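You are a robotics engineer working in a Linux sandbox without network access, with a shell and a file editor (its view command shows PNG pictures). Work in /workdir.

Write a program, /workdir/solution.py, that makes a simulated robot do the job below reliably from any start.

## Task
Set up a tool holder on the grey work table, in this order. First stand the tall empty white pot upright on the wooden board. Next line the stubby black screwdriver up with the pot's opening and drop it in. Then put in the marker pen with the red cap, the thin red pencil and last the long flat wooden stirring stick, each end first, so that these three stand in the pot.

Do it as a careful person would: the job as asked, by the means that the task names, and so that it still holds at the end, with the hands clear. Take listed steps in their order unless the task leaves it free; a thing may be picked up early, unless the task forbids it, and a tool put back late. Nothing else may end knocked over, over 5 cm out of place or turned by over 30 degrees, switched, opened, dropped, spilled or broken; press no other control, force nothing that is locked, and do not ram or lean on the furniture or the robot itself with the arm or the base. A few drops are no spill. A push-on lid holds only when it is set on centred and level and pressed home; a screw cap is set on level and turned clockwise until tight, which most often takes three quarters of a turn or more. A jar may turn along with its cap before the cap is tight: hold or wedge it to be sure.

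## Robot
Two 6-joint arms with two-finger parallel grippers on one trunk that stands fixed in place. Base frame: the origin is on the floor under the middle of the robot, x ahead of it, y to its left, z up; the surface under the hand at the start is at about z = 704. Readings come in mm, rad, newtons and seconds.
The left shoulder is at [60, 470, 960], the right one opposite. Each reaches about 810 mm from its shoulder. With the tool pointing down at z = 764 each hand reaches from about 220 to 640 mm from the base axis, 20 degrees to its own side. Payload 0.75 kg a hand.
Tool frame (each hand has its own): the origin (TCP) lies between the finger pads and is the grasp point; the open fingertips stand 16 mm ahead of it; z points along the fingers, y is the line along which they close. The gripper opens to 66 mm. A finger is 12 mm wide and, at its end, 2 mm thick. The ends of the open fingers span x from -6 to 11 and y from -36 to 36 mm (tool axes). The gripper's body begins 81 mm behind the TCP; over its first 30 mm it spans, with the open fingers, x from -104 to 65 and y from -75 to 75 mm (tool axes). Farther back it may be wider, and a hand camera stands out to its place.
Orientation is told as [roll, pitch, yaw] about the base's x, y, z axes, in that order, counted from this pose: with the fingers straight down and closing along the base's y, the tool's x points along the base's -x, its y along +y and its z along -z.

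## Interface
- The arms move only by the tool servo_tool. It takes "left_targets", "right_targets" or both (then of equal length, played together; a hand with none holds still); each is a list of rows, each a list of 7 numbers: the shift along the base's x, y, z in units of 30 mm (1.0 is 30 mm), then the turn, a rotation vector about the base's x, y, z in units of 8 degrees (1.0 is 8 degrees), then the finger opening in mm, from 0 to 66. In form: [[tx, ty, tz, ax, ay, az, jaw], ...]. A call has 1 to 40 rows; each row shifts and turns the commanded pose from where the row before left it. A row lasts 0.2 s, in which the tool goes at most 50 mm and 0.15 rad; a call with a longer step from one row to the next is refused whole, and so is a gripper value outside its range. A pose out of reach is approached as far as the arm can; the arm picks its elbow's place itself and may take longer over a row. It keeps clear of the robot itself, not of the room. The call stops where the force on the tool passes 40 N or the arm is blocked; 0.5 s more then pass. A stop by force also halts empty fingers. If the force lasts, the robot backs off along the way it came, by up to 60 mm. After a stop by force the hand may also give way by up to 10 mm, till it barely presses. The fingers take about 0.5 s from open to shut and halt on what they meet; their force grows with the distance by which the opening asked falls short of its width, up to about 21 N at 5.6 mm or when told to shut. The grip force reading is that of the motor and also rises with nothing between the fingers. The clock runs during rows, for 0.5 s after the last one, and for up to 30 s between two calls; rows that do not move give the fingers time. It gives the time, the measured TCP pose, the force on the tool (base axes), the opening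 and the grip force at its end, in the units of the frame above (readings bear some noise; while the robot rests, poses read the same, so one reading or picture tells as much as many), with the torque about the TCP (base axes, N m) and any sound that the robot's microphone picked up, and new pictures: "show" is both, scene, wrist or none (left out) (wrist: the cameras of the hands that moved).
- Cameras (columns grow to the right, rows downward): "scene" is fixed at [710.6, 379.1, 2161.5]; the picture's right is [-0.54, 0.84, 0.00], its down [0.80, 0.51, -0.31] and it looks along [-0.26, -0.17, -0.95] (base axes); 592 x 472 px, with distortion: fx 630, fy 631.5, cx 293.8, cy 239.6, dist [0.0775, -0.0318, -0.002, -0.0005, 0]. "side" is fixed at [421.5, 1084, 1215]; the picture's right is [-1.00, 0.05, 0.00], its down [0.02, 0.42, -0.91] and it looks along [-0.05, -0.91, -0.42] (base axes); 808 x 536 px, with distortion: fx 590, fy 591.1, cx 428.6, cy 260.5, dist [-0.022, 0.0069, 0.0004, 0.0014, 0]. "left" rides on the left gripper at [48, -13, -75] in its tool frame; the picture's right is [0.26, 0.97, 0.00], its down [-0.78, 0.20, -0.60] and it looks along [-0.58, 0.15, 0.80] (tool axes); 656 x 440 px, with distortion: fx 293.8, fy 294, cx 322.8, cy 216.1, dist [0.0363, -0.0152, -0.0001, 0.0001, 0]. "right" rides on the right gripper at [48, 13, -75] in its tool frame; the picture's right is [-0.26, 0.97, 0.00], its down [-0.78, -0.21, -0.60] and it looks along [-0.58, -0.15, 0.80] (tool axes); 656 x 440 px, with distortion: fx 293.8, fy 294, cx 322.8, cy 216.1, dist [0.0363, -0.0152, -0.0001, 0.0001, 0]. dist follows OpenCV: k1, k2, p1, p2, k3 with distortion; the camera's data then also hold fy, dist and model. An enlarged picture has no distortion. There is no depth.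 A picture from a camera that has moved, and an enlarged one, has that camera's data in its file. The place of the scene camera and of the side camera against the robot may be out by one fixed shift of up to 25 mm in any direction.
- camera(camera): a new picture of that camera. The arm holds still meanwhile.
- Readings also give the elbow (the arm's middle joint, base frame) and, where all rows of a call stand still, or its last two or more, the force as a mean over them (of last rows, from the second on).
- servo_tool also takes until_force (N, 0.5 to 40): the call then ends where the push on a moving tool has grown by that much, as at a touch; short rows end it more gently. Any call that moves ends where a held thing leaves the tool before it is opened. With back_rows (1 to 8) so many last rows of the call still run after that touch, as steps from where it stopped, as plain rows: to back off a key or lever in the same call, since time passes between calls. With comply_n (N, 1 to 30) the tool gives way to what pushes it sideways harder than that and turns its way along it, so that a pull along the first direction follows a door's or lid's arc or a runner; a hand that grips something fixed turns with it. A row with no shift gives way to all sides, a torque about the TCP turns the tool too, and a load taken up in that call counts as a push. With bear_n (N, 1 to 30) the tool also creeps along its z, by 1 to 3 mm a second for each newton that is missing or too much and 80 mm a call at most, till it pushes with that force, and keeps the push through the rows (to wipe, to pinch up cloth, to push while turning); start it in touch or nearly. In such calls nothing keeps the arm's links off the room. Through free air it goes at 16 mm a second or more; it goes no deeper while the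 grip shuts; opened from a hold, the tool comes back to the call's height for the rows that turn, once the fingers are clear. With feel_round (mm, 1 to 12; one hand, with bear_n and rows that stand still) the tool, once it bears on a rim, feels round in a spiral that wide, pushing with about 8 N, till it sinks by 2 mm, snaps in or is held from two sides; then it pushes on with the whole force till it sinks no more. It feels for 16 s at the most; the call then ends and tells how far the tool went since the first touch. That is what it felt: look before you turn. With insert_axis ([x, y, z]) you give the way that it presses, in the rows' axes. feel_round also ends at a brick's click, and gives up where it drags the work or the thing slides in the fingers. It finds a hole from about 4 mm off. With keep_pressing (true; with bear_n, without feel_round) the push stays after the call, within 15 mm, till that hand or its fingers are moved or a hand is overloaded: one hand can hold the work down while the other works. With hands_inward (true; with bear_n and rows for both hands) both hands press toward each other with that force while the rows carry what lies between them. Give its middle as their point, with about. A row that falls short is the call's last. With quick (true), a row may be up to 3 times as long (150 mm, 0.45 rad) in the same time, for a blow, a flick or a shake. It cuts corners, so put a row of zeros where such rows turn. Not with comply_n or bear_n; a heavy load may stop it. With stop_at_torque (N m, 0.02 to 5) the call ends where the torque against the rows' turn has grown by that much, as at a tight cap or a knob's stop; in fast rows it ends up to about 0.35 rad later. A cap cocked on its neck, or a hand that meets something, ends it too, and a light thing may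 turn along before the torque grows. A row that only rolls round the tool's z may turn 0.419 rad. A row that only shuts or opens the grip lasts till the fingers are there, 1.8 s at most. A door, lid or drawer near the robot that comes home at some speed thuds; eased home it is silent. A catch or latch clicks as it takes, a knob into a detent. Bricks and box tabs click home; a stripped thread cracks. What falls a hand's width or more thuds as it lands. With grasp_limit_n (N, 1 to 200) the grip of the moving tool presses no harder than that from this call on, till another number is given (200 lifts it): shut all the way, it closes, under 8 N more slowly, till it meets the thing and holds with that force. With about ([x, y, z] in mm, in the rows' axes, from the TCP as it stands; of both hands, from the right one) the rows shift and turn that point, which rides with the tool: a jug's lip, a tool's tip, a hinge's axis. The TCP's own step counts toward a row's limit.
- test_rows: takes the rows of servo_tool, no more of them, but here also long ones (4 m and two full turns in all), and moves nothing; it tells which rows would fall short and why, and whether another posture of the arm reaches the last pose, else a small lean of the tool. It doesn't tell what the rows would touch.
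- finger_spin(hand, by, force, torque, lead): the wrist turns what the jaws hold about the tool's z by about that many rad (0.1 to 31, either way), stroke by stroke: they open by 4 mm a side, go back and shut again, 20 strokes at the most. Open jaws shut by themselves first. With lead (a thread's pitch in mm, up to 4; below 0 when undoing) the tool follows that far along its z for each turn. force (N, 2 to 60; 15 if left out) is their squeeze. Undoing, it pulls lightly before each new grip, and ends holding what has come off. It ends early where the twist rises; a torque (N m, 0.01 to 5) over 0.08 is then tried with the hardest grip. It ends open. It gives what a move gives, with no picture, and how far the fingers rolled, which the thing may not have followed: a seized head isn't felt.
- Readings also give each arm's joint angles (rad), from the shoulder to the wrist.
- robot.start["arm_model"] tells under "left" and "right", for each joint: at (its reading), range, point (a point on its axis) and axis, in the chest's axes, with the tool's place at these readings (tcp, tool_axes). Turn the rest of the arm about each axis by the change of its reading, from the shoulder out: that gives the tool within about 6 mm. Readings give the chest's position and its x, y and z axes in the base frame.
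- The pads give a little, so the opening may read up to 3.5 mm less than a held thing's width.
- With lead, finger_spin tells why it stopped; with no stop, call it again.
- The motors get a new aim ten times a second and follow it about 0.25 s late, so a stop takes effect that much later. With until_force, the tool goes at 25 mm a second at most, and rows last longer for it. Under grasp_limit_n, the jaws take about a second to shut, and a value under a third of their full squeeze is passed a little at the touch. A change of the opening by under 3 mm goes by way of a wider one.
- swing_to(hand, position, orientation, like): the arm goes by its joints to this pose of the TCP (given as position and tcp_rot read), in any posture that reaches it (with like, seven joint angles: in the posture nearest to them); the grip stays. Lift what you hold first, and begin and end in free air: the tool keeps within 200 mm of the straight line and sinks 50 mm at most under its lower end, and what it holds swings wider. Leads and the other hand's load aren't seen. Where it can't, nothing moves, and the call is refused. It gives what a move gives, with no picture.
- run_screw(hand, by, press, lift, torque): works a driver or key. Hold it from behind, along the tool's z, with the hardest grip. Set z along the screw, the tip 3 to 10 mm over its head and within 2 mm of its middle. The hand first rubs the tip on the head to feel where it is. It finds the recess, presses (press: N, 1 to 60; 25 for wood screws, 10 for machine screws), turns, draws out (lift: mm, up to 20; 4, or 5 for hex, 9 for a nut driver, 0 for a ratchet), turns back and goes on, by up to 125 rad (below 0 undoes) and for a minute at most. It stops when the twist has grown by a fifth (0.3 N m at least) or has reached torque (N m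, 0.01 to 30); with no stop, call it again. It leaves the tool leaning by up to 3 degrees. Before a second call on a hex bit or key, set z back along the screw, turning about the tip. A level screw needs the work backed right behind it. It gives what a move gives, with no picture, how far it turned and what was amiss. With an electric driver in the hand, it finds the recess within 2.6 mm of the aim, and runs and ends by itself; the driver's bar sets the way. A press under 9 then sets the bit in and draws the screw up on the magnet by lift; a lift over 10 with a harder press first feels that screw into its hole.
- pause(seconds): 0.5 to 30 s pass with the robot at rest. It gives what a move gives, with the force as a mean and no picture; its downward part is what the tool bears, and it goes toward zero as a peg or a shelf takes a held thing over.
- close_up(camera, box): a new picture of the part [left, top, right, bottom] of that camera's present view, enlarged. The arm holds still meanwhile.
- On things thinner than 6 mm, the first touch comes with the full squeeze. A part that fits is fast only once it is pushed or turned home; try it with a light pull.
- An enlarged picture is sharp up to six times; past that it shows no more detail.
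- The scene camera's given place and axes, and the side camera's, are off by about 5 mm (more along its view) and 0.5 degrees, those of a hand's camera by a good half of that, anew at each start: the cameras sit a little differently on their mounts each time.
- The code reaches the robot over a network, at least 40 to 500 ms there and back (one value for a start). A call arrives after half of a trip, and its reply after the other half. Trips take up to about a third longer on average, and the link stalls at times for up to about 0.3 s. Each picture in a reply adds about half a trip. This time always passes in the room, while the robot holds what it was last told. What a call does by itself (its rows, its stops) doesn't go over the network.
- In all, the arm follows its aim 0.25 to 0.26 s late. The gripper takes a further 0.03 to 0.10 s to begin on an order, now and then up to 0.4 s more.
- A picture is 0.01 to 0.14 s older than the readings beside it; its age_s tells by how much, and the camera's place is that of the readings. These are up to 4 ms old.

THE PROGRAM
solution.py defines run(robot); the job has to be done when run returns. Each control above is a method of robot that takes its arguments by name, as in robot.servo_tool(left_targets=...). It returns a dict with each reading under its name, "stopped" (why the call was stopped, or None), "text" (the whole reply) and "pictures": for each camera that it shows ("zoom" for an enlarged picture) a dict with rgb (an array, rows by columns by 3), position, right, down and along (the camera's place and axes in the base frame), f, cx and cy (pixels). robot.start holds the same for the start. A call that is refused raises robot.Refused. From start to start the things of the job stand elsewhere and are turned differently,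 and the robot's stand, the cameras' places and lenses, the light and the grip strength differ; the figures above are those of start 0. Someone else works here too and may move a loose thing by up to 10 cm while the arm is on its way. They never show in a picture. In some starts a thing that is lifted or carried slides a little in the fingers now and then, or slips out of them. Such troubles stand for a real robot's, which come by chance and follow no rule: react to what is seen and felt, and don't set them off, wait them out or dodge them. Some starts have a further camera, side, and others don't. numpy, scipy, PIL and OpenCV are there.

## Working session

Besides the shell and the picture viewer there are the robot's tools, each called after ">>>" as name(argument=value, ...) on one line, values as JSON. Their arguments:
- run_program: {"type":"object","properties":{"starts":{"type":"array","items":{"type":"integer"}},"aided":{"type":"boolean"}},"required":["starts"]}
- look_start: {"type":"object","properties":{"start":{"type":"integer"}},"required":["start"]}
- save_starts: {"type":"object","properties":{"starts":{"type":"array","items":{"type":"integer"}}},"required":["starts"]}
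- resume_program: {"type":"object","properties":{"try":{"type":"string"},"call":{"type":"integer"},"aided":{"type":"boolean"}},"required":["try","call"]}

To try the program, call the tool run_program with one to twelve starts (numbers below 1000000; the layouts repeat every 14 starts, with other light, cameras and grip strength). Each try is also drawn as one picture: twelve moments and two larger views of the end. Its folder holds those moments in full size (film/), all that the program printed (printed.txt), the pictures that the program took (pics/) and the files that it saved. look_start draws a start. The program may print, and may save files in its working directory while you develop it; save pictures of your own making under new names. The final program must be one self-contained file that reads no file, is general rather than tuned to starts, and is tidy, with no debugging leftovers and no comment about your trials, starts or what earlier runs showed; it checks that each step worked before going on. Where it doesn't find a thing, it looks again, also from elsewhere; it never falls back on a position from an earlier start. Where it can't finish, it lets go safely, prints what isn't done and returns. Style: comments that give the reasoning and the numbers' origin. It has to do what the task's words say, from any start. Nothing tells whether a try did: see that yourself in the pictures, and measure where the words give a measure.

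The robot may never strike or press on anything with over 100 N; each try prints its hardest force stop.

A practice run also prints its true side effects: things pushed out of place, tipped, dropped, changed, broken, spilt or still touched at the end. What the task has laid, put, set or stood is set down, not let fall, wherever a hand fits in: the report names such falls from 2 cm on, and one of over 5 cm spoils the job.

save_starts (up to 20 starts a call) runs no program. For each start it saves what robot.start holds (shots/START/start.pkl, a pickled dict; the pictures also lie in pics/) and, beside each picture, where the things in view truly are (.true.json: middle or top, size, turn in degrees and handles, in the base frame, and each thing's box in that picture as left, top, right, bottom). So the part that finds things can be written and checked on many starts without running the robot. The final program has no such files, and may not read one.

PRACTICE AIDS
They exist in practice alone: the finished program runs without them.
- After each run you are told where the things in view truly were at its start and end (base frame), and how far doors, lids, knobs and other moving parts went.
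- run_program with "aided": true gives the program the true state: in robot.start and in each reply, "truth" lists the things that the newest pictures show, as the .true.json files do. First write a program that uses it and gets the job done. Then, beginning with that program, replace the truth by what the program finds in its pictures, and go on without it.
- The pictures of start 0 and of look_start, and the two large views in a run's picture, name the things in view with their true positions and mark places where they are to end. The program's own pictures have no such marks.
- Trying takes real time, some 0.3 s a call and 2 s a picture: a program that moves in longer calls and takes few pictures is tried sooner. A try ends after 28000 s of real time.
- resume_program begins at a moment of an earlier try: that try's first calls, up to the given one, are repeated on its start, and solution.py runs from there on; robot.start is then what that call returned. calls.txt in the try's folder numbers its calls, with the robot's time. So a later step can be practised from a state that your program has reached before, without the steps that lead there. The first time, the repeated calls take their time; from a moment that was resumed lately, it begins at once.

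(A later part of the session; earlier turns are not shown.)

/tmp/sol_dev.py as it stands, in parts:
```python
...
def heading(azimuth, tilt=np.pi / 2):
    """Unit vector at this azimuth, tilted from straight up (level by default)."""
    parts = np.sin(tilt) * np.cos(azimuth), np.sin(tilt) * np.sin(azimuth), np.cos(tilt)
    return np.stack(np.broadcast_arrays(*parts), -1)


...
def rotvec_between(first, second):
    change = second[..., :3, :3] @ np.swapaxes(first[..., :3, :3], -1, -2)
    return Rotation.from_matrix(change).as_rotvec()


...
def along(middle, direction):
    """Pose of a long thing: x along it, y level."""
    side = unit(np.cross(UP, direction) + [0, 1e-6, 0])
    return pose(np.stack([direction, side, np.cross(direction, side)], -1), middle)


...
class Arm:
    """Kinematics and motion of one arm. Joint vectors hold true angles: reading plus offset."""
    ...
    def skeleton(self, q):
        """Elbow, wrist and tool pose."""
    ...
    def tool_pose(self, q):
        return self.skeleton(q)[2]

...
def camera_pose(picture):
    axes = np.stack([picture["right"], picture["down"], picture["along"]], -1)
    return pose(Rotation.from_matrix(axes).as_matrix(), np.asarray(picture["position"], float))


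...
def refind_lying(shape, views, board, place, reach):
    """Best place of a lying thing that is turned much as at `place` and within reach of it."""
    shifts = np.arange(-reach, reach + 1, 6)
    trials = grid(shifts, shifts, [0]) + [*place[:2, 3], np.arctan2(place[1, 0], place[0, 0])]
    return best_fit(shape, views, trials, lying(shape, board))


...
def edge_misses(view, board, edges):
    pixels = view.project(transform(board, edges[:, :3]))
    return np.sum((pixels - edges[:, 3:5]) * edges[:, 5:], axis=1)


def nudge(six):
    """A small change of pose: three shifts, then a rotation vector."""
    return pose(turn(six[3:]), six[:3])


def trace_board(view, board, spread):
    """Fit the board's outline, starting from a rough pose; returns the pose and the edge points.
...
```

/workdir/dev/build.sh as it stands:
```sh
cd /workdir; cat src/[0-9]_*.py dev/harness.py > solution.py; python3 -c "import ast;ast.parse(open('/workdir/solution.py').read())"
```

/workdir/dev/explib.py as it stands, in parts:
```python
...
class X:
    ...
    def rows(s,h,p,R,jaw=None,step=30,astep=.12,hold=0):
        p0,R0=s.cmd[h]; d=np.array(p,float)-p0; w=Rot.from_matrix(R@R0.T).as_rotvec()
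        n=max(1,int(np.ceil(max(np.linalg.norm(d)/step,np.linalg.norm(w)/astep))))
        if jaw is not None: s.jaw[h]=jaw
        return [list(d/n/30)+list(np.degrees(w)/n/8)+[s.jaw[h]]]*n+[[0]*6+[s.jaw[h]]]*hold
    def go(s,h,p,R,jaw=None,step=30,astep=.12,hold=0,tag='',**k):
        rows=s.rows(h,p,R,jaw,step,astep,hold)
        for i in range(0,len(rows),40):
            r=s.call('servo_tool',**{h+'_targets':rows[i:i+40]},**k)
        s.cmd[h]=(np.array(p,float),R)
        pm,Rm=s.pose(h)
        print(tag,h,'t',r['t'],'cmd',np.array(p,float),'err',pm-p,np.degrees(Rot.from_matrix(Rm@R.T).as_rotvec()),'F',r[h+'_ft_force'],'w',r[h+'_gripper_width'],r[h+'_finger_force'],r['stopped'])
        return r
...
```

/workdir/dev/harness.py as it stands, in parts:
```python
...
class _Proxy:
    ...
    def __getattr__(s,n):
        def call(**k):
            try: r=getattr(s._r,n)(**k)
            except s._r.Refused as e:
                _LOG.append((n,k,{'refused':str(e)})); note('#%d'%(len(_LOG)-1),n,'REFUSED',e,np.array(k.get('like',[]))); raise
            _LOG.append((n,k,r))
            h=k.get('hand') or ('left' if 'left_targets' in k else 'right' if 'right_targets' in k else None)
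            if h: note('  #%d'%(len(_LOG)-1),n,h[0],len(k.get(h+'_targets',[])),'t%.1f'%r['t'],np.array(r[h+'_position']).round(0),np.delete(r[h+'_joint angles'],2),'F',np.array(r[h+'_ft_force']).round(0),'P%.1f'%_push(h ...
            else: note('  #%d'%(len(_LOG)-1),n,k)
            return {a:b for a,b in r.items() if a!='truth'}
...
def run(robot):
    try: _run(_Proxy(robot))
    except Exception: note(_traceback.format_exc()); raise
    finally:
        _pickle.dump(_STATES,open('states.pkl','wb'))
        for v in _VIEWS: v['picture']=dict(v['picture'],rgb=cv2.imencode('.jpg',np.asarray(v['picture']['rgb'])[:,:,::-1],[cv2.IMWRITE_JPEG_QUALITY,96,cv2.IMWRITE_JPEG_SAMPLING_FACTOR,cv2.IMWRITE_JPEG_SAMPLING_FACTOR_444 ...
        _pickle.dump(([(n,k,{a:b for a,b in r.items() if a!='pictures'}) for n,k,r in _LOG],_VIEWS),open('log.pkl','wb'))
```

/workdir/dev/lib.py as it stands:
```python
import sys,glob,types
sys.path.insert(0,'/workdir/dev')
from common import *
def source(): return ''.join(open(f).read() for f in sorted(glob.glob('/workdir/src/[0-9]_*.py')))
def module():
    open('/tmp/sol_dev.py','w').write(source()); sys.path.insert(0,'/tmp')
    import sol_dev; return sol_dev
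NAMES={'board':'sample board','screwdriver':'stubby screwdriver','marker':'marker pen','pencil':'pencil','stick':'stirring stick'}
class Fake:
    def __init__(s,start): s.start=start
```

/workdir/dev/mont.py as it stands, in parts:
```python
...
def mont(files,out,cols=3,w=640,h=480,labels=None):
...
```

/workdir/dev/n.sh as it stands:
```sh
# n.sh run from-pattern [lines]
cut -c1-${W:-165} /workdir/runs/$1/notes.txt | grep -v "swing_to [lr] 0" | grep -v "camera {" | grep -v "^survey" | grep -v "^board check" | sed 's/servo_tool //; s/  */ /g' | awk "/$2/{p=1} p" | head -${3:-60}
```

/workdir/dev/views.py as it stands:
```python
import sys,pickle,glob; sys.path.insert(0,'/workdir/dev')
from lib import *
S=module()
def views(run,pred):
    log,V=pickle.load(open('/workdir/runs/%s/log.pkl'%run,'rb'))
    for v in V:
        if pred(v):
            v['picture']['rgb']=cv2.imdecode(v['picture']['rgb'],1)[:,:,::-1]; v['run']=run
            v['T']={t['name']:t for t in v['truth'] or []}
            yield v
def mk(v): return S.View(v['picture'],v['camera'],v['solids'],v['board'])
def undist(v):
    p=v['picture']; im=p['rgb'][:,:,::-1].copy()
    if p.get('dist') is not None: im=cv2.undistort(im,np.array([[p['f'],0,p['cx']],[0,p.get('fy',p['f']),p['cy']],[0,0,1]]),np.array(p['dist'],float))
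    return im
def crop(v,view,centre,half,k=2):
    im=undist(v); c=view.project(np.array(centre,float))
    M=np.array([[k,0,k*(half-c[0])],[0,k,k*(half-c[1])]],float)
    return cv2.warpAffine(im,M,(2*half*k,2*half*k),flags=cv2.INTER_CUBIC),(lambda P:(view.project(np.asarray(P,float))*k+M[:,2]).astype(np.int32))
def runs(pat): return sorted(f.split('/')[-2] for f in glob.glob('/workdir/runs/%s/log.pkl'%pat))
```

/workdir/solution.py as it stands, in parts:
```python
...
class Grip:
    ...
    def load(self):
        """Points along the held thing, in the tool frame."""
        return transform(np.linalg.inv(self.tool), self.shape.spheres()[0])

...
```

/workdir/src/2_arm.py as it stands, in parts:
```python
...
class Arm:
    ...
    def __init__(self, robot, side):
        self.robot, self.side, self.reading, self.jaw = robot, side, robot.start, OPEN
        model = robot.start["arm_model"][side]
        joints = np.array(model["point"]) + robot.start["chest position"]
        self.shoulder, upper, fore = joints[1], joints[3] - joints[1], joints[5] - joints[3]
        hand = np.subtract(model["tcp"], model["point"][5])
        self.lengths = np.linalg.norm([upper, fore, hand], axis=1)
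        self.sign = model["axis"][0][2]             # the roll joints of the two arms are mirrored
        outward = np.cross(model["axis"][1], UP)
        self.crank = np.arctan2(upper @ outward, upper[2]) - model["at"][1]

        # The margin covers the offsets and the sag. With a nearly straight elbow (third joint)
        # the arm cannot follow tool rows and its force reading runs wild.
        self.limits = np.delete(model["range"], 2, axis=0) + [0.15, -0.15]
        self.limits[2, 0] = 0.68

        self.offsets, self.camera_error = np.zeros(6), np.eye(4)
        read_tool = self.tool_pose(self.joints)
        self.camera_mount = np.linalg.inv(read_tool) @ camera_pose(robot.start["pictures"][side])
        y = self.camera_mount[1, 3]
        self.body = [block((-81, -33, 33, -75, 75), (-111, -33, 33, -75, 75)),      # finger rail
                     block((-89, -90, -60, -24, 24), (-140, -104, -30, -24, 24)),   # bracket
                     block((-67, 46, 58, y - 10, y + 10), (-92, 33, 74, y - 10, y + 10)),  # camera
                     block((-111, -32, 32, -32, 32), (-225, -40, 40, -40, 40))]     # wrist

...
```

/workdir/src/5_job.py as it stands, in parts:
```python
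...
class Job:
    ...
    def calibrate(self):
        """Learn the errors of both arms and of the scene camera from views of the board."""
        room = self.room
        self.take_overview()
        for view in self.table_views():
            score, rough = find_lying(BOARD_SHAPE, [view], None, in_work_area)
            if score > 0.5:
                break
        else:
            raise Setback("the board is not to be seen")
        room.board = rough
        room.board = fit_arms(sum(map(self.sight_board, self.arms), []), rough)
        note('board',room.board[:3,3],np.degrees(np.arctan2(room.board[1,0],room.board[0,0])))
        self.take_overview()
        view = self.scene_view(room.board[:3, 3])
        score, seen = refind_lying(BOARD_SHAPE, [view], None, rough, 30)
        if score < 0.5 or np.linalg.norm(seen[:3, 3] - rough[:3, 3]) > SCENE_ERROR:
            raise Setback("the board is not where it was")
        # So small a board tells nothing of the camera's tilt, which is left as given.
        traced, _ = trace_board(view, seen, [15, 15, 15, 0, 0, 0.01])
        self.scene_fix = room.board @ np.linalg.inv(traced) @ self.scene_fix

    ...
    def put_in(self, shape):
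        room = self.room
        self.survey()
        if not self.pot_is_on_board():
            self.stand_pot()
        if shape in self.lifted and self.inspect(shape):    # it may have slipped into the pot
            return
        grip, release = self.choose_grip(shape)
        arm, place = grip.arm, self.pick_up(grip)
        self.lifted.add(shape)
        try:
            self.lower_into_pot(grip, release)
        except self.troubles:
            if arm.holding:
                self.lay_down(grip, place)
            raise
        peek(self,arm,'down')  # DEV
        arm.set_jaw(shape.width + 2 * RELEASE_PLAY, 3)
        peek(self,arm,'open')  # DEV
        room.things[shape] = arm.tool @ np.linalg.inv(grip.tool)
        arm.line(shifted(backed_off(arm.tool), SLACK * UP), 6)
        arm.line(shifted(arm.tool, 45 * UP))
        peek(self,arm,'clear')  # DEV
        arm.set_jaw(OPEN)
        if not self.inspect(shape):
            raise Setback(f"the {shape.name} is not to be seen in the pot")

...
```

```bash
cd /workdir; W=150 sh dev/n.sh 011_start0 "#31[0-9] " 32;  W=150 sh dev/n.sh 011_start15 "#29[5-9] " 18; cat > /tmp/v.py <<'E'
import sys; sys.path.insert(0,'/workdir/dev')
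from views import *
ims=[];L=[]
for r,cs in [('011_start0',(318,335)),('011_start15',(297,307))]:
    for v in views(r,lambda v:v['call'] in cs):
        ims.append(undist(v)); L.append(r+' #%d'%v['call'])
mont(ims,'/tmp/m.png',2,600,450,L)
E
python3 /tmp/v.py
```

```text
 #317 l 1 t417.8 [ 381. 63. 1059.] [ 1.12 0.09 1.99 1.26 -0.62 -1.05] F [-5. 13. -0.] P3.8 w 21.4 
 #318 close_up {'camera': 'scene', 'box': [116, 156, 324, 364]}
HELD stirring stick middle off (tool axes) [ 3.79 -0.03 1.99] tilt 104 expected 75 z [873.0, 1108.0]
hover pot 0.88151306 [457. 21. 716.] [458. 21. 716.]
HELD stirring stick middle off (tool axes) [ 3.79 -0.03 1.99] tilt 104 expected 75 z [874.0, 1109.0]
 #320 l 2 t419.8 [ 382. 60. 1047.] [ 1.12 0.12 2.01 1.18 -0.64 -0.93] F [ 2. -2. 7.] P4.3 w 21.4 
 #321 l 1 t420.7 [ 381. 62. 1042.] [ 1.12 0.12 2.03 1.16 -0.65 -0.92] F [ 1. -2. 7.] P4.0 w 21.4 
 #322 l 15 t424.5 [382. 64. 941.] [ 1.11 0.35 2.12 0.84 -0.82 -0.51] F [ 1. -4. 6.] P4.1 w 21.4 
 #323 l 1 t425.4 [382. 64. 939.] [ 1.11 0.35 2.12 0.84 -0.82 -0.51] F [-1. 3. 2.] P1.6 w 21.4 
 #324 l 1 t426.4 [380. 61. 940.] [ 1.11 0.35 2.12 0.83 -0.81 -0.5 ] F [-4. 8. 3.] P2.4 w 21.4 
 #325 l 3 t427.8 [379. 60. 933.] [ 1.12 0.38 2.12 0.81 -0.84 -0.46] F [-2. 6. 7.] P5.0 w 21.4 
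 #326 l 3 t429.1 [379. 59. 926.] [ 1.12 0.4 2.12 0.79 -0.85 -0.43] F [-2. 1. 6.] P4.3 w 21.4 
 #327 l 2 t430.3 [381. 59. 918.] [ 1.11 0.42 2.12 0.77 -0.87 -0.41] F [ 1. -4. 7.] P4.6 w 21.4 
 #328 l 2 t431.4 [381. 62. 911.] [ 1.11 0.44 2.12 0.78 -0.88 -0.41] F [ 0. -2. 7.] P4.7 w 21.4 
 #329 l 1 t432.4 [381. 62. 908.] [ 1.11 0.45 2.12 0.77 -0.89 -0.4 ] F [0. 2. 6.] P4.2 w 21.4 
 #330 l 1 t433.4 [380. 60. 907.] [ 1.11 0.45 2.12 0.76 -0.89 -0.39] F [1. 1. 8.] P5.3 w 21.4 
 #331 l 1 t434.3 [380. 60. 907.] [ 1.11 0.45 2.12 0.75 -0.9 -0.39] F [-2. 5. 10.] P6.7 w 21.4 
 #332 l 1 t435.3 [380. 60. 907.] [ 1.11 0.46 2.12 0.75 -0.9 -0.38] F [-2. 7. 9.] P5.9 w 21.4 
 #333 l 1 t436.2 [380. 59. 906.] [ 1.12 0.46 2.12 0.75 -0.9 -0.38] F [-1. 3. 11.] P7.2 w 21.4 
 #334 l 1 t437.2 [379. 59. 906.] [ 1.11 0.45 2.12 0.75 -0.89 -0.38] F [-1. 2. 4.] P2.8 w 21.4 
insert 2.8291133676734717 [-0.13 -0.82 2.83]
HELD stirring stick middle off (tool axes) [3.35 0.18 2.18] tilt 106 expected 75 z [720.0, 953.0]
PEEK down pot [460 20 781] y27.0 t0 [716 847]; screw [467 16 736] y-145.0 t0 [720 753]; pen [451 8 772] y158.0 t63 [716 829]; penci [445 65 803] 
 #336 l 4 t439.7 [379. 59. 907.] [ 1.11 0.45 2.12 0.75 -0.9 -0.38] F [-0. -1. 3.] P1.8 w 34.1 
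PEEK open pot [460 20 781] y27.0 t0 [716 846]; screw [467 16 736] y-145.0 t0 [720 753]; pen [452 8 772] y158.0 t63 [716 829]; penci [445 65 803] 
 #338 l 7 t442.2 [349. 77. 908.] [ 1.18 0.37 2.22 0.84 -0.89 -0.42] F [ 7. -10. -10.] P-6.8 w 34.1 
 #339 l 4 t443.8 [347. 79. 949.] [ 1.18 0.24 2.22 0.95 -0.81 -0.58] F [ -0. 0. -11.] P-7.5 w 34.1 
PEEK clear pot [460 20 781] y27.0 t0 [716 846]; screw [467 16 736] y-145.0 t0 [720 753]; pen [452 8 772] y158.0 t63 [716 829]; penci [445 65 803]
 #341 l 2 t445.5 [346. 78. 950.] [ 1.18 0.24 2.22 0.95 -0.79 -0.58] F [ -0. -2. -11.] P-7.4 w 65.8 
TRUE mixing pot [460.0, 20.0, 781.0] yaw 27.0 tilt 0 [716.0, 846.0]
TRUE stubby screwdriver [467.0, 16.0, 736.0] yaw -145.0 tilt 0 [720.0, 753.0]
TRUE marker pen [452.0, 8.0, 772.0] yaw 158.0 tilt 63 [716.0, 829.0]
 #296 l 1 t360.7 [ 333. 9. 1052.] [ 0.74 0.6 0.95 0.89 1.61 -1.67] F [-12. 10. -3.] P3.8 w 21.0 
 #297 close_up {'camera': 'scene', 'box': [127, 104, 380, 357]}
HELD stirring stick middle off (tool axes) [ 1.27 -1.96 5.57] tilt 77 expected 75 z [872.0, 1108.0]
hover pot 0.6178129 [395. 40. 716.] [393. 39. 716.]
HELD stirring stick middle off (tool axes) [ 1.27 -1.96 5.57] tilt 77 expected 75 z [872.0, 1108.0]
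 #299 l 2 t362.6 [ 333. 8. 1035.] [ 0.74 0.6 1.01 0.89 1.57 -1.72] F [ 6. -6. 6.] P2.7 w 21.0 
 #300 l 15 t366.3 [332. 12. 940.] [ 0.74 0.66 1.23 0.9 1.4 -1.96] F [ 1. -2. 5.] P4.7 w 21.0 
 #301 l 1 t367.2 [332. 12. 935.] [ 0.74 0.67 1.23 0.91 1.4 -1.97] F [ 2. -1. 5.] P4.9 w 21.0 
 #302 l 3 t368.4 [331. 12. 926.] [ 0.74 0.69 1.24 0.92 1.39 -1.98] F [ 2. -2. 6.] P5.1 w 21.0 
 #303 l 3 t369.9 [330. 12. 913.] [ 0.74 0.71 1.24 0.91 1.38 -1.99] F [-4. 4. 3.] P3.5 w 21.0 
 #304 l 2 t371.1 [331. 10. 909.] [ 0.74 0.71 1.26 0.92 1.36 -2.02] F [ 3. -2. 6.] P5.6 w 21.0 
 #305 l 2 t372.1 [330. 9. 908.] [ 0.74 0.71 1.26 0.93 1.35 -2.04] F [-1. 2. 8.] P8.7 w 21.0 
 #306 l 1 t373.0 [330. 9. 908.] [ 0.74 0.71 1.26 0.93 1.36 -2.03] F [-5. 5. 4.] P4.8 w 21.0 
insert 12.994498415688781 [ 0.13 -1.93 12.99]
HELD stirring stick middle off (tool axes) [ 2.68 -3.2 4.16] tilt 77 expected 75 z [727.0, 963.0]
PEEK down pot [391 38 781] y179.0 t0 [716 846]; screw [394 38 737] y-149.0 t11 [712 761]; pen [392 33 769] y144.0 t139 [718 821]; penci [400 -12 80
 #308 l 4 t375.3 [330. 11. 907.] [ 0.74 0.71 1.26 0.93 1.36 -2.02] F [-2. 2. 3.] P3.2 w 33.9 
PEEK open pot [391 38 781] y179.0 t0 [716 846]; screw [397 36 736] y-149.0 t0 [720 753]; pen [392 33 769] y144.0 t139 [718 821]; penci [400 -12 804
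```

View /tmp/m.png

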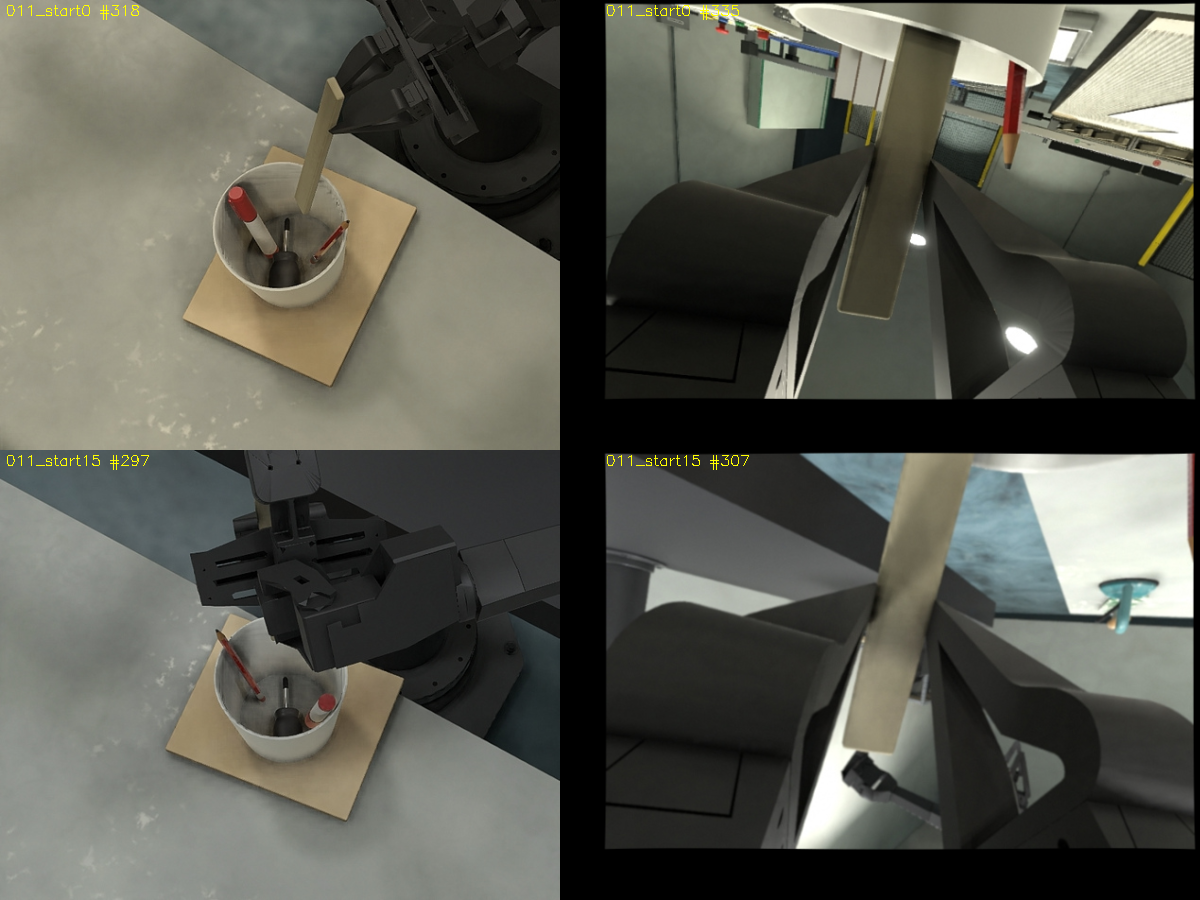

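```bash
cd /workdir; cat > dev/replay.py <<'E'
import sys,pickle
log,V=pickle.load(open('/workdir/runs/%s/log.pkl'%sys.argv[1],'rb')); a,b=map(int,sys.argv[2:4])
calls=[]
for n,k,r in log[a:b]:
    if n=='servo_tool':
        (key,rows),=k.items()
        for i in range(0,len(rows),4): calls.append((n,{key:rows[i:i+4]}))
    elif n=='swing_to' and 'refused' not in r: calls.append((n,k))
print('resume at call',sum('refused' not in r for _,_,r in log[:a])-1)
open('/workdir/solution.py','w').write('''CALLS=%r
def run(robot):
    last={}
    for n,k in CALLS:
        r=getattr(robot,n)(**k); h=k.get('hand') or list(k)[0].split('_')[0]
        c=robot.camera(camera='scene'); out=[]
        for t in c['truth']:
            if any(w in t['name'] for w in('mixing pot','screwdriver','pen','stick')):
                key=(tuple(int(x) for x in t['centre']),t.get('yaw'),t.get('tilt'),t.get('foot_top_z'))
                if last.get(t['name'])!=key: out.append('%%s %%s'%%(t['name'].split()[-1],key)); last[t['name']]=key
        print(r[h+'_position'],r[h+'_ft_force'],*out)
'''%calls)
E
python3 dev/replay.py 011_start0 320 335; grep -n "" runs/011_start0/calls.txt | sed -n 316,323p | cut -c1-150
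```

```text
resume at call 319
316:316 416.7 s swing_to
317:317 417.8 s servo_tool
318:318 418.0 s close_up
319:319 418.5 s camera
320:320 419.8 s servo_tool
321:321 420.7 s servo_tool
322:322 424.5 s servo_tool
323:323 425.4 s servo_tool
```

>>> resume_program(try="011_start0", call=319, aided=true)

```text
start 0: the program ran to its end; ended at 446 s after 36 calls; force stops 0; side effects: stick is still touched; picture: runs/012_start0/film.png
truly, at the start (base frame, mm): mixing pot middle [526.0, 339.0, 769.0], turned 16.0 degrees; sample board middle [458.0, 29.0, 710.0], turned -172.0 degrees; stubby screwdriver middle [353.0, -187.0, 720.0], turned -175.0 degrees; marker pen middle [364.0, -133.0, 713.0], turned 176.0 degrees; pencil middle [505.0, -195.0, 708.0], turned -170.0 degrees; stirring stick middle [466.0, 543.0, 708.0], turned -21.0 degrees
truly, at the end (base frame, mm): mixing pot middle [460.0, 20.0, 781.0], turned 27.0 degrees; sample board middle [458.0, 29.0, 710.0], turned -172.0 degrees; stubby screwdriver middle [467.0, 16.0, 736.0], turned -145.0 degrees; marker pen middle [450.0, 6.0, 773.0], turned 154.0 degrees; pencil middle [445.0, 64.0, 803.0], turned 107.0 degrees; stirring stick middle [411.0, 47.0, 836.0], turned -29.0 degrees; lifter lever middle [408.0, -700.0, 766.0], turned to 48.0 degrees (shut 48.0, open 0.0); suction lifter middle [430.0, -700.0, 760.0], turned -90.0 degrees
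truly, parts that move: lifter lever turns from 48 (shut) to 0 (open) degrees: 48 at the start, 48 to 48 on the way, 48 at the end
[381.9, 60.5, 1047.0] [1.1, -1.5, 6.8] pot ((460, 21, 781), 27.0, 0, [716.0, 846.0]) screwdriver ((466, 16, 736), -146.0, 0, [720.0, 753.0]) pen ((463, -20, 787), -107.0, 103, [719.0, 856.0]) pencil ((440, 63, 803), 117.0, 74, [719.0, 887.0]) stick ((411, 45, 978), -30.0, 105, [861.0, 1095.0])
[381.1, 62.6, 1041.0] [0.2, -1.1, 6.3] stick ((410, 48, 972), -29.0, 105, [855.0, 1089.0])
[380.7, 63.2, 1014.8] [1.6, -2.1, 7.4] stick ((410, 49, 945), -28.0, 105, [828.0, 1063.0])
[380.9, 63.3, 987.5] [1.2, -1.7, 6.5] stick ((411, 50, 918), -27.0, 104, [800.0, 1035.0])
[381.5, 64.0, 960.1] [0.7, -2.7, 6.4] stick ((411, 52, 890), -27.0, 104, [773.0, 1008.0])
[381.3, 64.4, 940.7] [1.9, -2.7, 6.8] pencil ((443, 65, 803), 110.0, 74, [720.0, 887.0]) stick ((412, 53, 870), -26.0, 104, [753.0, 988.0])
[381.1, 64.0, 939.2] [-1.5, 2.7, 3.3] pencil ((444, 65, 803), 108.0, 73, [720.0, 887.0]) stick ((411, 53, 869), -26.0, 104, [751.0, 986.0])
[378.4, 61.7, 939.9] [-2.9, 6.8, 4.5] stick ((409, 49, 870), -28.0, 104, [752.0, 987.0])
[379.1, 60.4, 931.7] [-4.1, 9.2, 5.9] stick ((409, 48, 862), -29.0, 105, [744.0, 979.0])
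[379.4, 59.0, 924.5] [-2.1, 4.5, 5.5] stick ((410, 47, 854), -29.0, 105, [737.0, 971.0])
[380.6, 59.6, 916.1] [-0.3, 0.6, 6.5] stick ((411, 48, 846), -28.0, 105, [729.0, 963.0])
[381.1, 61.4, 911.3] [0.6, 0.2, 4.9] stick ((411, 50, 841), -27.0, 104, [723.0, 958.0])
[380.5, 61.0, 908.2] [1.1, -0.5, 6.3] screwdriver ((466, 17, 736), -146.0, 0, [720.0, 753.0]) pen ((452, -16, 787), -141.0, 100, [718.0, 855.0]) pencil ((444, 66, 803), 106.0, 73, [720.0, 887.0]) stick ((411, 50, 837), -26.0, 104, [720.0, 955.0])
[380.3, 59.6, 907.1] [0.5, -0.8, 8.5] pot ((460, 20, 781), 27.0, 0, [716.0, 846.0]) screwdriver ((467, 16, 736), -146.0, 0, [720.0, 753.0]) pen ((450, 7, 773), 154.0, 64, [716.0, 829.0]) pencil ((445, 65, 803), 106.0, 73, [720.0, 887.0]) stick ((411, 48, 837), -28.0, 105, [720.0, 954.0])
[380.2, 59.6, 906.9] [0.0, 4.1, 9.7] pencil ((445, 65, 803), 107.0, 73, [720.0, 887.0])
[380.1, 59.5, 906.6] [-3.8, 5.9, 8.9] screwdriver ((467, 16, 736), -145.0, 0, [720.0, 753.0]) stick ((411, 47, 837), -28.0, 105, [720.0, 954.0])
[379.5, 59.1, 906.2] [-0.5, 5.6, 12.8] pen ((450, 6, 773), 154.0, 65, [716.0, 829.0]) stick ((411, 47, 836), -28.0, 106, [720.0, 953.0])
[379.4, 59.2, 906.0] [0.8, 1.1, 5.3] pencil ((445, 64, 803), 107.0, 73, [720.0, 886.0])
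```

```bash
cd /workdir; sh dev/build.sh; cat > dev/collect.py <<'E'
import sys; sys.path.insert(0,'/workdir/dev')
from views import *
from scipy.optimize import least_squares
out=[]
for r in runs(sys.argv[1]):
    log,_=pickle.load(open('/workdir/runs/%s/log.pkl'%r,'rb')); s=int(r.split('start')[1])
    if 'arm_model' not in log[0][2]: continue
    d,_=load(s%14); arms={h:S.Arm(Fake(dict(log[0][2],pictures=d['pictures'])),h) for h in('left','right')}
    grip=0
    for v in views(r,lambda v:log[v['call']][1].get('camera') in('left','right')):
        h=log[v['call']][1]['camera']; arm=arms[h]
        j=v['call']
        while h+'_joint angles' not in log[j][2]: j-=1
        rd=log[j][2]; q=np.delete(rd[h+'_joint angles'],2); off=v['offsets'][h=='right']
        rec=dict(run=r,h=h,q=q,F=rd[h+'_ft_force'],M=rd[h+'_moment'],off=off,stack=v['stack'],call=v['call'],shoulder=arm.shoulder,sign=arm.sign)
        if v['stack'][0]=='sight_board' and 'sample board' in v['T']:
            t=v['T']['sample board']; B=S.along(np.array(t['centre'],float),S.heading(np.radians(t['yaw'])))
            v['camera']=S.camera_pose(v['picture']); view=mk(v)
            sc,seen=S.refind_lying(S.BOARD_SHAPE,[view],None,B,60)
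            if sc<.3: continue
            tr,edges=S.trace_board(view,seen,[10,10,10,.05,.05,.05])
            if len(edges)<45: continue
            C=view.camera.copy()
            def res(x):
                view.camera=C@S.nudge(x*[1,1,1,.003,.003,.003]); return S.edge_misses(view,B,edges)
            f=least_squares(res,np.zeros(6)); f=least_squares(res,f.x,loss='cauchy')
            out.append(dict(rec,kind='cam',x=f.x,J=f.jac,C=C,B=B,rms=np.median(np.abs(f.fun))))
        elif v['stack'][0] in('pick_up','lower_into_pot') and rd[h+'_finger_force']>5:
            grip+=v['stack'][0]=='pick_up'
            T=arm.tool_pose(q+off)
            c=[t for t in v['truth'] if t['name'] in list(NAMES.values())[1:] and np.linalg.norm(t['centre']-T[:3,3])<85 and t['centre'][2]>735]
            if len(c)==1: out.append(dict(rec,kind='held',grip=grip,t=c[0]))
    print(r,len(out),flush=True)
pickle.dump(out,open('/tmp/coll.pkl','wb'))
E
time python3 dev/collect.py '0[01][0169]*'
```

```text
009_start0 21
009_start15 35
009_start6 71
009_start9 85
010_start0 100
010_start15 114
010_start6 129
010_start9 151
011_start0 171
011_start15 191
011_start6 212
011_start9 233
real	0m13.196s
user	0m13.310s
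sys	0m0.345s
```

```bash
cd /workdir; cat > dev/fit2.py <<'E'
import sys; sys.path.insert(0,'/workdir/dev')
from views import *
D=pickle.load(open('/tmp/coll.pkl','rb'))
d,_=load(0); arms={h:S.Arm(Fake(d),h) for h in('left','right')}
for o in D:
    a=arms[o['h']]; a.shoulder=o['shoulder']; q=o['q']+o['off']
    key=(o['run'],o['h'])
offs={}
for o in D: 
    if np.abs(o['off']).max()>0: offs[o['run'],o['h']]=o['off']
D=[o for o in D if (o['run'],o['h']) in offs]
for o in D:
    a=arms[o['h']]; a.shoulder=o['shoulder']; off=offs[o['run'],o['h']]; q=o['q']+off
    E,W,T=a.skeleton(q); Es,Ws,Ts=a.skeleton(q+1e-4*np.eye(6))
    U=lambda E,W,T: 1.5*E[...,2]+1.0*W[...,2]+0.9*(T[...,2,3]-110*T[...,2,2]-3*T[...,2,0])
    o['g']=-(U(Es,Ws,Ts)-U(E,W,T))/1e-4*9.81/1000
    Jw=S.rotvec_between(T,Ts)/1e-4
    o['tau']=np.r_[((Ws-W)/1e-4/1000@o['F'])[:3],Jw[3:]@o['M']]
    if o['kind']=='cam':
        C0=T@np.linalg.inv(a.tool_pose(o['q']))@o['C']; Ct=o['C']@S.nudge(o['x']*[1,1,1,.003,.003,.003])
        def six(C): M=np.linalg.inv(C0)@C; return np.r_[M[:3,3],S.Rotation.from_matrix(M[:3,:3]).as_rotvec()/.003]
        e=six(Ct); Jq=np.array([six(t@np.linalg.inv(T)@C0) for t in Ts]).T/1e-4*.003
        Jb=np.array([six(o['B']@S.nudge(x*1e-3)@np.linalg.inv(o['B'])@C0) for x in np.array([[1,0,0,0,0,0],[0,1,0,0,0,0],[0,0,0,0,0,.003]])]).T/1e-3
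        cov=np.linalg.inv(o['J'].T@o['J']/9)+np.eye(6)*.3**2; L=np.linalg.cholesky(np.linalg.inv(cov)).T
        o.update(e=e,Jq=Jq,Jb=Jb,L=L)
    else:
        c=np.array(o['t']['centre']); loc=lambda T:(c-T[:3,3])@T[:3,:3]
        o.update(e=loc(T),Jq=-np.array([loc(t)-loc(T) for t in Ts]).T/1e-4*.003,L=np.eye(3)/(3 if 'screw' in o['t']['name'] else 1))
FE={'g':lambda o:o['g']/[1,8,4,.5,.7,.03],'s':lambda o:np.tanh(o['g']/[1,.5,.5,.1,.1,.01]),'t':lambda o:o['tau']/[.6,3,2,.08,.4,.05],'u':lambda o:np.tanh((o['g']+o['tau'])/[.2,.5,.5,.05,.1,.03])}
def fit(fs,show=False):
    idx={}
    def I(k,n,prior):
        if k not in idx: idx[k]=(sum(v[1] for v in idx.values()),n,prior)
        return slice(idx[k][0],idx[k][0]+n)
    rows=[]
    for o in D:
        A=np.zeros((len(o['e']),900)); k=(o['run'],o['h'])
        A[:,I(('o',)+k,6,8)]=o['Jq']
        for f in fs:
            if f in FE: A[:,I(f,6,5)]=o['Jq']*FE[f](o)
        if o['kind']=='cam': A[:,I(('m',)+k,6,3)]=np.eye(6); A[:,I(('b',o['run']),3,1)]=o['Jb']
        else: A[:,I(('h',o['run'],o['grip']),2,300)]=np.eye(3)[:,[0,2]]
        rows.append(A)
    n=sum(v[1] for v in idx.values()); pr=np.concatenate([[1/v[2]]*v[1] for v in idx.values()])
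    A=np.vstack([o['L']@a[:,:n] for o,a in zip(D,rows)]+[np.diag(pr)]); b=np.r_[np.concatenate([o['L']@o['e'] for o in D]),np.zeros(n)]
    w=np.ones(len(b))
    for _ in range(5):
        x=np.linalg.lstsq(A*w[:,None],b*w,rcond=None)[0]; w[:-n]=(1+((A@x-b)[:-n]/2)**2)**-.5
    sd=np.sqrt(np.diag(np.linalg.inv(A.T@A)))
    res=[o['e']-a[:,:n]@x for o,a in zip(D,rows)]
    print(fs.ljust(4),'cam chi',np.sqrt(np.mean([(o['L']@r)**2 for o,r in zip(D,res) if o['kind']=='cam'])).round(2),'held rms',np.sqrt(np.mean([r**2 for o,r in zip(D,res) if o['kind']=='held' and 'screw' not in o['t']['name']],0)))
    for f in fs: print('    ',f,np.degrees(x[I(f,6,5)]*.003),'±',np.degrees(sd[I(f,6,5)]*.003))
    if show:
        for k in offs: print(k,np.degrees(offs[k]+.003*x[I(('o',)+k,6,0)]),np.degrees(.003*x[I(('o',)+k,6,0)]),x[I(('m',)+k,6,0)])
        for o,r in zip(D,res):
            if o['kind']=='held': print(o['run'],o['h'][0],o['t']['name'][:6],o['stack'][0][:4],'y%.1f'%o['e'][1],r,o['q'])
for fs in('','g','s','t','u','gs','gt','gu','gst'): fit(fs)
if len(sys.argv)>1: fit(sys.argv[1],True)
E
python3 dev/fit2.py
```

```text
     cam chi 5.91 held rms [0.6  1.91 0.88]
g    cam chi 5.94 held rms [0.63 1.74 0.88]
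     g [-0.   -0.11  0.04 -0.11 -0.14 -0.11] ± [0.86 0.05 0.08 0.04 0.05 0.71]
s    cam chi 5.91 held rms [0.65 1.82 0.86]
     s [-0.    0.11 -0.18 -0.09 -0.05  0.12] ± [0.86 0.31 0.31 0.03 0.02 0.4 ]
t    cam chi 5.92 held rms [0.61 1.73 0.81]
     t [ 0.   -0.03 -0.04  0.02  0.03 -0.  ] ± [0.02 0.01 0.01 0.01 0.02 0.02]
u    cam chi 5.94 held rms [0.63 1.88 0.88]
     u [ 0.01  0.01 -0.06 -0.02  0.04  0.03] ± [0.01 0.31 0.27 0.02 0.01 0.04]
gs   cam chi 5.93 held rms [0.63 1.71 0.88]
     g [-0.   -0.16  0.1  -0.07 -0.31  0.  ] ± [0.86 0.06 0.09 0.06 0.12 0.82]
     s [-0.    0.37 -0.36 -0.04  0.06 -0.08] ± [0.86 0.32 0.33 0.04 0.05 0.46]
gt   cam chi 5.92 held rms [0.61 1.6  0.79]
     g [-0.   -0.13  0.1  -0.09 -0.17 -0.12] ± [0.86 0.06 0.09 0.04 0.05 0.73]
     t [-0.01 -0.04 -0.03  0.02  0.03  0.01] ± [0.02 0.01 0.02 0.01 0.02 0.03]
gu   cam chi 5.96 held rms [0.67 1.69 0.87]
     g [-0.   -0.13  0.14 -0.11 -0.22 -0.12] ± [0.86 0.06 0.09 0.05 0.05 0.73]
     u [ 0.    0.32 -0.35 -0.    0.05  0.05] ± [0.01 0.32 0.3  0.03 0.02 0.04]
gst  cam chi 5.91 held rms [0.62 1.57 0.78]
     g [-0.   -0.18  0.16 -0.05 -0.34 -0.01] ± [0.86 0.06 0.1  0.06 0.13 0.82]
     s [-0.    0.38 -0.4  -0.04  0.06 -0.11] ± [0.86 0.32 0.33 0.04 0.05 0.47]
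     t [-0.   -0.04 -0.03  0.02  0.03  0.01] ± [0.02 0.01 0.02 0.01 0.02 0.03]
```

```bash
cd /workdir; sed -i "s/^for fs in('','g'.*/if len(sys.argv)<2:\n    for fs in('','g','s','t','gs'): fit(fs)/" dev/fit2.py; sed -i "s/        for o,r in zip(D,res):/        for k in offs: print(k,np.array([np.sqrt(np.mean((o['L']@r)**2)) for o,r in zip(D,res) if o['kind']=='cam' and (o['run'],o['h'])==k]))\n        for o,r in zip(D,res):/" dev/fit2.py; python3 dev/fit2.py g | sed 's/  */ /g' | grep -v "^009.* stirri" | awk '!s[$1 $2 $3 $4 $5]++'
```

```text
g cam chi 5.94 held rms [0.63 1.74 0.88]
 g [-0. -0.11 0.04 -0.11 -0.14 -0.11] ± [0.86 0.05 0.08 0.04 0.05 0.71]
('009_start0', 'right') [ 0.67 0.62 -0.59 -1.55 -0.16 -0.57] [-0.29 0.37 -0.22 0. 0.06 0.05] [-1.74 -0.87 -1.76 0.67 0.04 3.42]
('009_start0', 'left') [-0.71 -0.02 -0.4 0.89 1.85 -2.25] [ 0.01 0.08 -0.25 -0.06 -0.04 -1.31] [-1.67 -1.59 -0.55 1.78 1.48 -0.23]
('009_start15', 'right') [-0.91 -0.03 0.33 1.51 0.25 1.89] [-0.13 0.33 -0.28 0.01 0.02 0.4 ] [ 2.17 0.79 -0.11 1.4 0.89 0.23]
('009_start9', 'right') [-0.46 0.38 -0.79 -0.38 2.73 0.22] [-0.15 0.22 -0.29 0.04 -0.07 -1.15] [ 2.21 -0.03 2.26 -3. 0.28 -1.23]
('010_start0', 'right') [ 0.55 0.59 -0.62 -1.53 -0.15 -0.24] [-0.27 0.3 -0.21 0. 0.05 0.38] [-1.92 -0.98 -1.16 0.47 1.02 1.66]
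('010_start15', 'right') [-0.87 -0.06 0.35 1.48 0.25 1.89] [-0.09 0.32 -0.27 -0.01 0.02 0.39] [ 2.3 0.93 -0. 1.7 0.88 0.56]
('010_start6', 'right') [-1.22 0.19 -0.3 1.82 1.51 0.81] [-0.09 0.44 -0.56 -0.02 0.08 -0.25] [-1.1 0.68 1.31 0.67 -2.72 -1.09]
('010_start9', 'right') [-0.47 0.53 -1.08 -0.41 2.74 0.16] [-0.18 0.4 -0.61 0.02 -0.03 -0.9 ] [ 2.4 -0.4 2.57 -2.84 -0.16 -0.7 ]
('010_start9', 'left') [ 0.85 0.05 0.21 -2.62 -0.88 2.05] [-0.42 0.25 -0.22 0.02 0.05 1.11] [ 1.05 1.39 -5.66 -0.21 1. 1.71]
('011_start0', 'right') [ 0.7 0.76 -0.68 -1.63 -0.12 -0.21] [-0.19 0.61 -0.4 -0. 0.12 0.34] [-1.44 -0.62 -2.63 0.29 0.77 2.3 ]
('011_start0', 'left') [-0.64 0.05 -0.45 0.89 1.81 -1.67] [ 0.07 0.18 -0.26 -0.07 -0.03 -0.82] [-1.21 -2.2 -1.42 1.34 0.13 1.06]
('011_start15', 'right') [-0.83 -0.11 0.48 1.47 0.27 2.11] [ 0.18 0.38 -0.17 -0.05 0.07 0.72] [ 2.1 0.71 -0.32 1.25 1.45 -0.17]
('011_start15', 'left') [-1.1 -0.5 0.72 2.53 -0.64 1.87] [ 0.1 0.09 0.08 -0.01 0. 0.47] [-1.97 1.41 1.46 1.53 -0.61 2.38]
('011_start6', 'right') [-1.06 0.46 -0.57 1.73 1.57 0.45] [ 0.15 0.8 -0.89 -0.07 0.16 -0.56] [-1. 0.81 0.75 0.61 -3.65 1.92]
('011_start6', 'left') [ 1.6 0.29 -0. -4.09 -0.73 3.14] [-0.26 0.23 -0.01 -0.08 -0.02 -0.49] [ 2.77 -0.82 -1.67 -3.1 -3.14 -5.03]
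('011_start9', 'right') [-0.51 0.23 -0.68 -0.43 2.53 0.13] [-0.08 0.29 -0.56 -0.01 -0.1 -0.33] [ 1.83 -0.72 3.04 -3.02 0.17 -1.41]
('011_start9', 'left') [ 0.95 0.13 0.08 -2.72 -0.89 2.2 ] [-0.42 0.42 -0.27 -0.06 0.05 0.6 ] [ 1.64 0.56 -5.44 -0.68 0.13 1.2 ]
('009_start0', 'right') [0.15 0.48 0.33 0.28 0.26 0.28]
('009_start0', 'left') [0.72 0.48 0.24 0.69 0.78 0.66]
('009_start15', 'right') [0.24 0.26 0.26 0.26 0.41 0.2 ]
('009_start9', 'right') [2.18 1.67 0.27 0.59 0.46 0.61]
('010_start0', 'right') [0.44 0.4 0.43 0.21 0.45 0.17]
('010_start15', 'right') [0.17 0.37 0.24 0.31 0.38 0.2 ]
('010_start6', 'right') [0.79 0.41 0.49 0.85 0.42 0.63]
('010_start9', 'right') [0.47 1.28 0.43 1.13 0.51 1.58]
('010_start9', 'left') [0.34 0.27 0.29 0.57 0.27 0.29]
('011_start0', 'right') [0.37 0.22 0.24 0.45 0.31 0.12]
('011_start0', 'left') [0.46 0.77 0.37 0.58 0.55 0.54]
('011_start15', 'right') [0.39 0.24 0.24 0.7 0.4 0.29]
('011_start15', 'left') [0.43 0.86 0.33 0.49 0.49 0.47]
('011_start6', 'right') [0.75 0.67 0.65 1.14 0.67 0.6 ]
('011_start6', 'left') [ 0.69 0.65 0.43 0.82 59.66 0.74]
('011_start9', 'right') [0.75 1.01 0.66 0.84 0.39 0.38]
('011_start9', 'left') [0.15 0.39 0.26 0.67 0.3 0.29]
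009_start0 r stubby pick y-2.5 [ 1.12 -1.07 0.53] [0.63 0.76 1.4 0.24 1.39 0.45]
009_start0 r stubby lowe y-3.8 [-1.12 -0.52 -0.53] [ 0.84 0.55 1.34 0.32 0.5 -0.38]
009_start0 r marker pick y-0.3 [ 0.33 0.95 -1.38] [ 1.15 0.54 2. -0.91 0.65 2. ]
009_start0 r marker lowe y3.2 [-0.33 0.54 1.38] [ 1.02 0.79 0.79 -0.68 1.02 -2.17]
009_start0 r pencil pick y2.1 [ 0.07 -0.3 -1.69] [ 0.7 0.55 1.98 -0.97 0.31 -1.69]
009_start0 r pencil lowe y-3.0 [-0.07 -0.4 1.7 ] [ 1.01 0.74 0.82 -0.69 0.99 1. ]
009_start15 r stubby pick y-4.0 [-0. -2.17 0. ] [ 0.09 0.31 2.49 -1.55 -0.49 0.64]
009_start15 r stubby pick y-4.7 [-0. -2.92 0. ] [ 0.13 0.3 2.51 -1.41 -0.46 0.61]
009_start9 r stubby pick y-6.2 [ 1. -4.3 -0.76] [ 0.71 0.24 2.46 -0.8 0.56 -0.94]
009_start9 r stubby lowe y2.1 [-1. 1.98 0.77] [ 1.12 0.77 0.96 -0.79 1.28 1.51]
010_start0 r stubby pick y-1.7 [ 0. -0.69 0. ] [0.42 0.74 1.51 0.29 1.46 0.38]
010_start0 r stubby pick y2.0 [-0.1 1.26 0.46] [ 0.2 0.83 1.24 0.34 1.4 -2.42]
010_start0 r stubby lowe y3.0 [ 0.1 0.55 -0.46] [ 1.01 0.59 1.28 -0.56 0.65 -2.28]
010_start15 r stubby pick y1.8 [0. 0.28 0. ] [ 0.16 0.27 2.41 -2.08 -0.39 -1.94]
010_start15 r stubby pick y-1.6 [-0. -0.11 0. ] [ 0.07 0.3 2.48 -1.55 -0.5 0.64]
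010_start6 r stubby pick y-2.8 [-2.59 -1.02 -1.71] [ 0.14 0.85 1.31 -0.4 1.49 -0.56]
010_start6 r stubby lowe y2.5 [2.6 0.71 1.71] [ 1.05 0.45 1.43 -0.66 1.29 1.71]
010_start6 r marker pick y6.8 [-0. 5.87 0. ] [0.4 0.78 1.35 0.03 1.06 0.68]
010_start9 r stubby pick y-4.7 [-0.06 -1.04 -0.89] [ 0.71 0.23 2.48 -0.83 0.53 -0.96]
010_start9 r stubby lowe y3.6 [0.06 2.64 0.9 ] [ 1.13 0.78 0.95 -0.79 1.29 1.52]
010_start9 r marker pick y4.4 [0. 1.88 0. ] [0.39 0.8 1.34 0.16 0.73 1.34]
010_start9 r marker pick y4.1 [1.17 0.81 0.13] [0.22 0.75 1.57 0.94 0.72 1.31]
010_start9 r marker lowe y-4.5 [-1.16 -0.99 -0.13] [ 0.74 0.71 0.84 0.6 1.1 -0.95]
010_start9 r pencil pick y-6.1 [-0.29 -2.38 -1.34] [ 1.1 0.67 1.74 -0.54 1. -0.83]
010_start9 r pencil lowe y-3.4 [ 0.29 -0.54 1.34] [ 0.72 0.12 2.03 -1.02 -0.42 0.86]
010_start9 l stirri pick y1.1 [ 0. -0.27 0. ] [0.26 0.81 1.35 0.07 1.39 0.06]
010_start9 l stirri pick y-0.6 [ 0. -2.05 0. ] [0.25 0.8 1.36 0.08 1.38 0.07]
010_start9 l stirri pick y1.4 [0. 0.02 0. ] [0.25 0.8 1.37 0.07 1.38 0.07]
011_start0 r stubby pick y-0.2 [1.09 0.85 0.78] [0.52 0.83 1.35 0.47 1.49 0.19]
011_start0 r stubby lowe y-2.2 [-1.09 -0.61 -0.78] [ 0.97 0.71 0.99 -0.3 0.92 0.61]
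011_start0 r marker pick y0.1 [ 0.06 0.74 -0.42] [ 1.15 0.5 2.03 -0.92 0.64 2. ]
011_start0 r marker lowe y1.9 [-0.06 0.18 0.42] [0.56 0.55 1.46 1.5 0.9 1.24]
011_start0 r pencil pick y1.7 [-0.98 0.06 -0.58] [ 0.78 0.56 2.16 -2.04 0.49 -0.54]
011_start0 r pencil lowe y-1.8 [ 0.98 -0.11 0.58] [ 0.91 0.64 0.87 0.17 1.01 -0.47]
011_start0 l stirri pick y0.5 [0.1 0.09 0.54] [-0.48 0.37 2.38 -1.64 -0.42 -2.28]
011_start0 l stirri lowe y-0.0 [-0.1 -0.01 -0.54] [ 1.12 0.09 1.99 1.26 -0.62 -1.05]
011_start15 r stubby pick y-0.0 [ 0.8 0.73 -0.57] [0.06 0.32 2.47 1.5 0.52 0.66]
011_start15 r stubby lowe y2.7 [-0.8 0.8 0.58] [ 1.12 0.57 1.24 -0.46 0.85 0.75]
011_start15 r marker pick y0.2 [-0.06 0.78 -0.64] [ 1.1 0.61 1.89 -1.18 0.63 -1.13]
011_start15 r marker lowe y3.7 [0.06 1.7 0.64] [ 0.9 0.72 0.83 0.5 1.07 -0.82]
011_start15 r pencil pick y1.7 [-0.18 0.63 -0.69] [ 0.26 0.53 2.29 -0.65 -0.5 0.25]
011_start15 r pencil lowe y-1.1 [0.18 0.05 0.69] [ 0.71 0.32 1.55 -2.19 -0.85 -1.42]
011_start15 l stirri pick y-0.5 [ 0.04 -1.08 -1.78] [-0.3 0.58 1.88 0.56 0.7 1.33]
011_start15 l stirri lowe y-1.9 [-0.04 -0.83 1.78] [ 0.74 0.6 0.95 0.89 1.61 -1.67]
011_start6 r stubby pick y-2.0 [-1.37 -0.84 -2.44] [ 0.14 0.85 1.29 -0.39 1.49 -0.56]
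011_start6 r stubby lowe y2.0 [ 1.37 -1.26 2.44] [ 1.03 0.45 1.43 -0.66 1.28 1.7 ]
011_start6 r marker pick y-5.6 [ 0. -2.09 0. ] [ 0.44 0.67 1.54 -0.11 0.83 -2.38]
011_start6 r marker pick y0.5 [ 0.18 -0.51 0.57] [0.07 0.62 1.86 1.11 0.59 1.16]
011_start6 r marker lowe y-4.3 [-0.17 -1.53 -0.57] [ 0.62 0.66 0.94 0.57 1.84 -1.92]
011_start6 r pencil pick y-0.9 [-0.44 -0.21 -1.03] [ 0.36 0.85 1.38 -0.2 1.41 -0.3 ]
011_start6 r pencil lowe y-3.5 [ 0.44 -0.67 1.04] [ 0.57 0.55 1.13 0.77 1.65 -1.82]
011_start6 l stirri pick y-1.3 [-0.64 0.17 -0.83] [ 0.55 0.47 1.99 -0.24 0.55 -2.2 ]
011_start6 l stirri lowe y4.8 [0.64 2.14 0.83] [ 0.85 0.67 1.04 1.41 0.91 -1.78]
011_start9 r stubby pick y-7.0 [ 0.4 -3.15 -1.46] [ 0.72 0.24 2.47 -0.82 0.54 -0.94]
011_start9 r stubby lowe y5.0 [-0.4 3.25 1.46] [ 1.13 0.73 1.04 -0.8 1.26 1.56]
011_start9 r marker pick y6.7 [0. 3.17 0. ] [0.39 0.79 1.33 0.17 0.73 1.33]
011_start9 r marker pick y4.1 [2.21 0.66 1.52] [0.21 0.74 1.59 0.95 0.73 1.27]
011_start9 r marker lowe y-5.6 [-2.21 -2.89 -1.52] [ 0.75 0.65 0.95 0.57 1.05 -0.99]
011_start9 r pencil pick y6.4 [-0.39 3.77 0.13] [0.17 0.71 1.65 0.5 1.09 0.74]
011_start9 r pencil lowe y-6.3 [ 0.39 -3.65 -0.13] [ 0.68 0.74 0.82 0.88 1.4 -1.5 ]
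011_start9 l stirri pick y2.1 [ 0.34 -0.14 0.73] [0.24 0.84 1.34 0.08 1.38 0.07]
011_start9 l stirri lowe y0.2 [-0.34 -2.38 -0.73] [ 1.26 0.73 0.9 -1.2 1.11 1.23]
```

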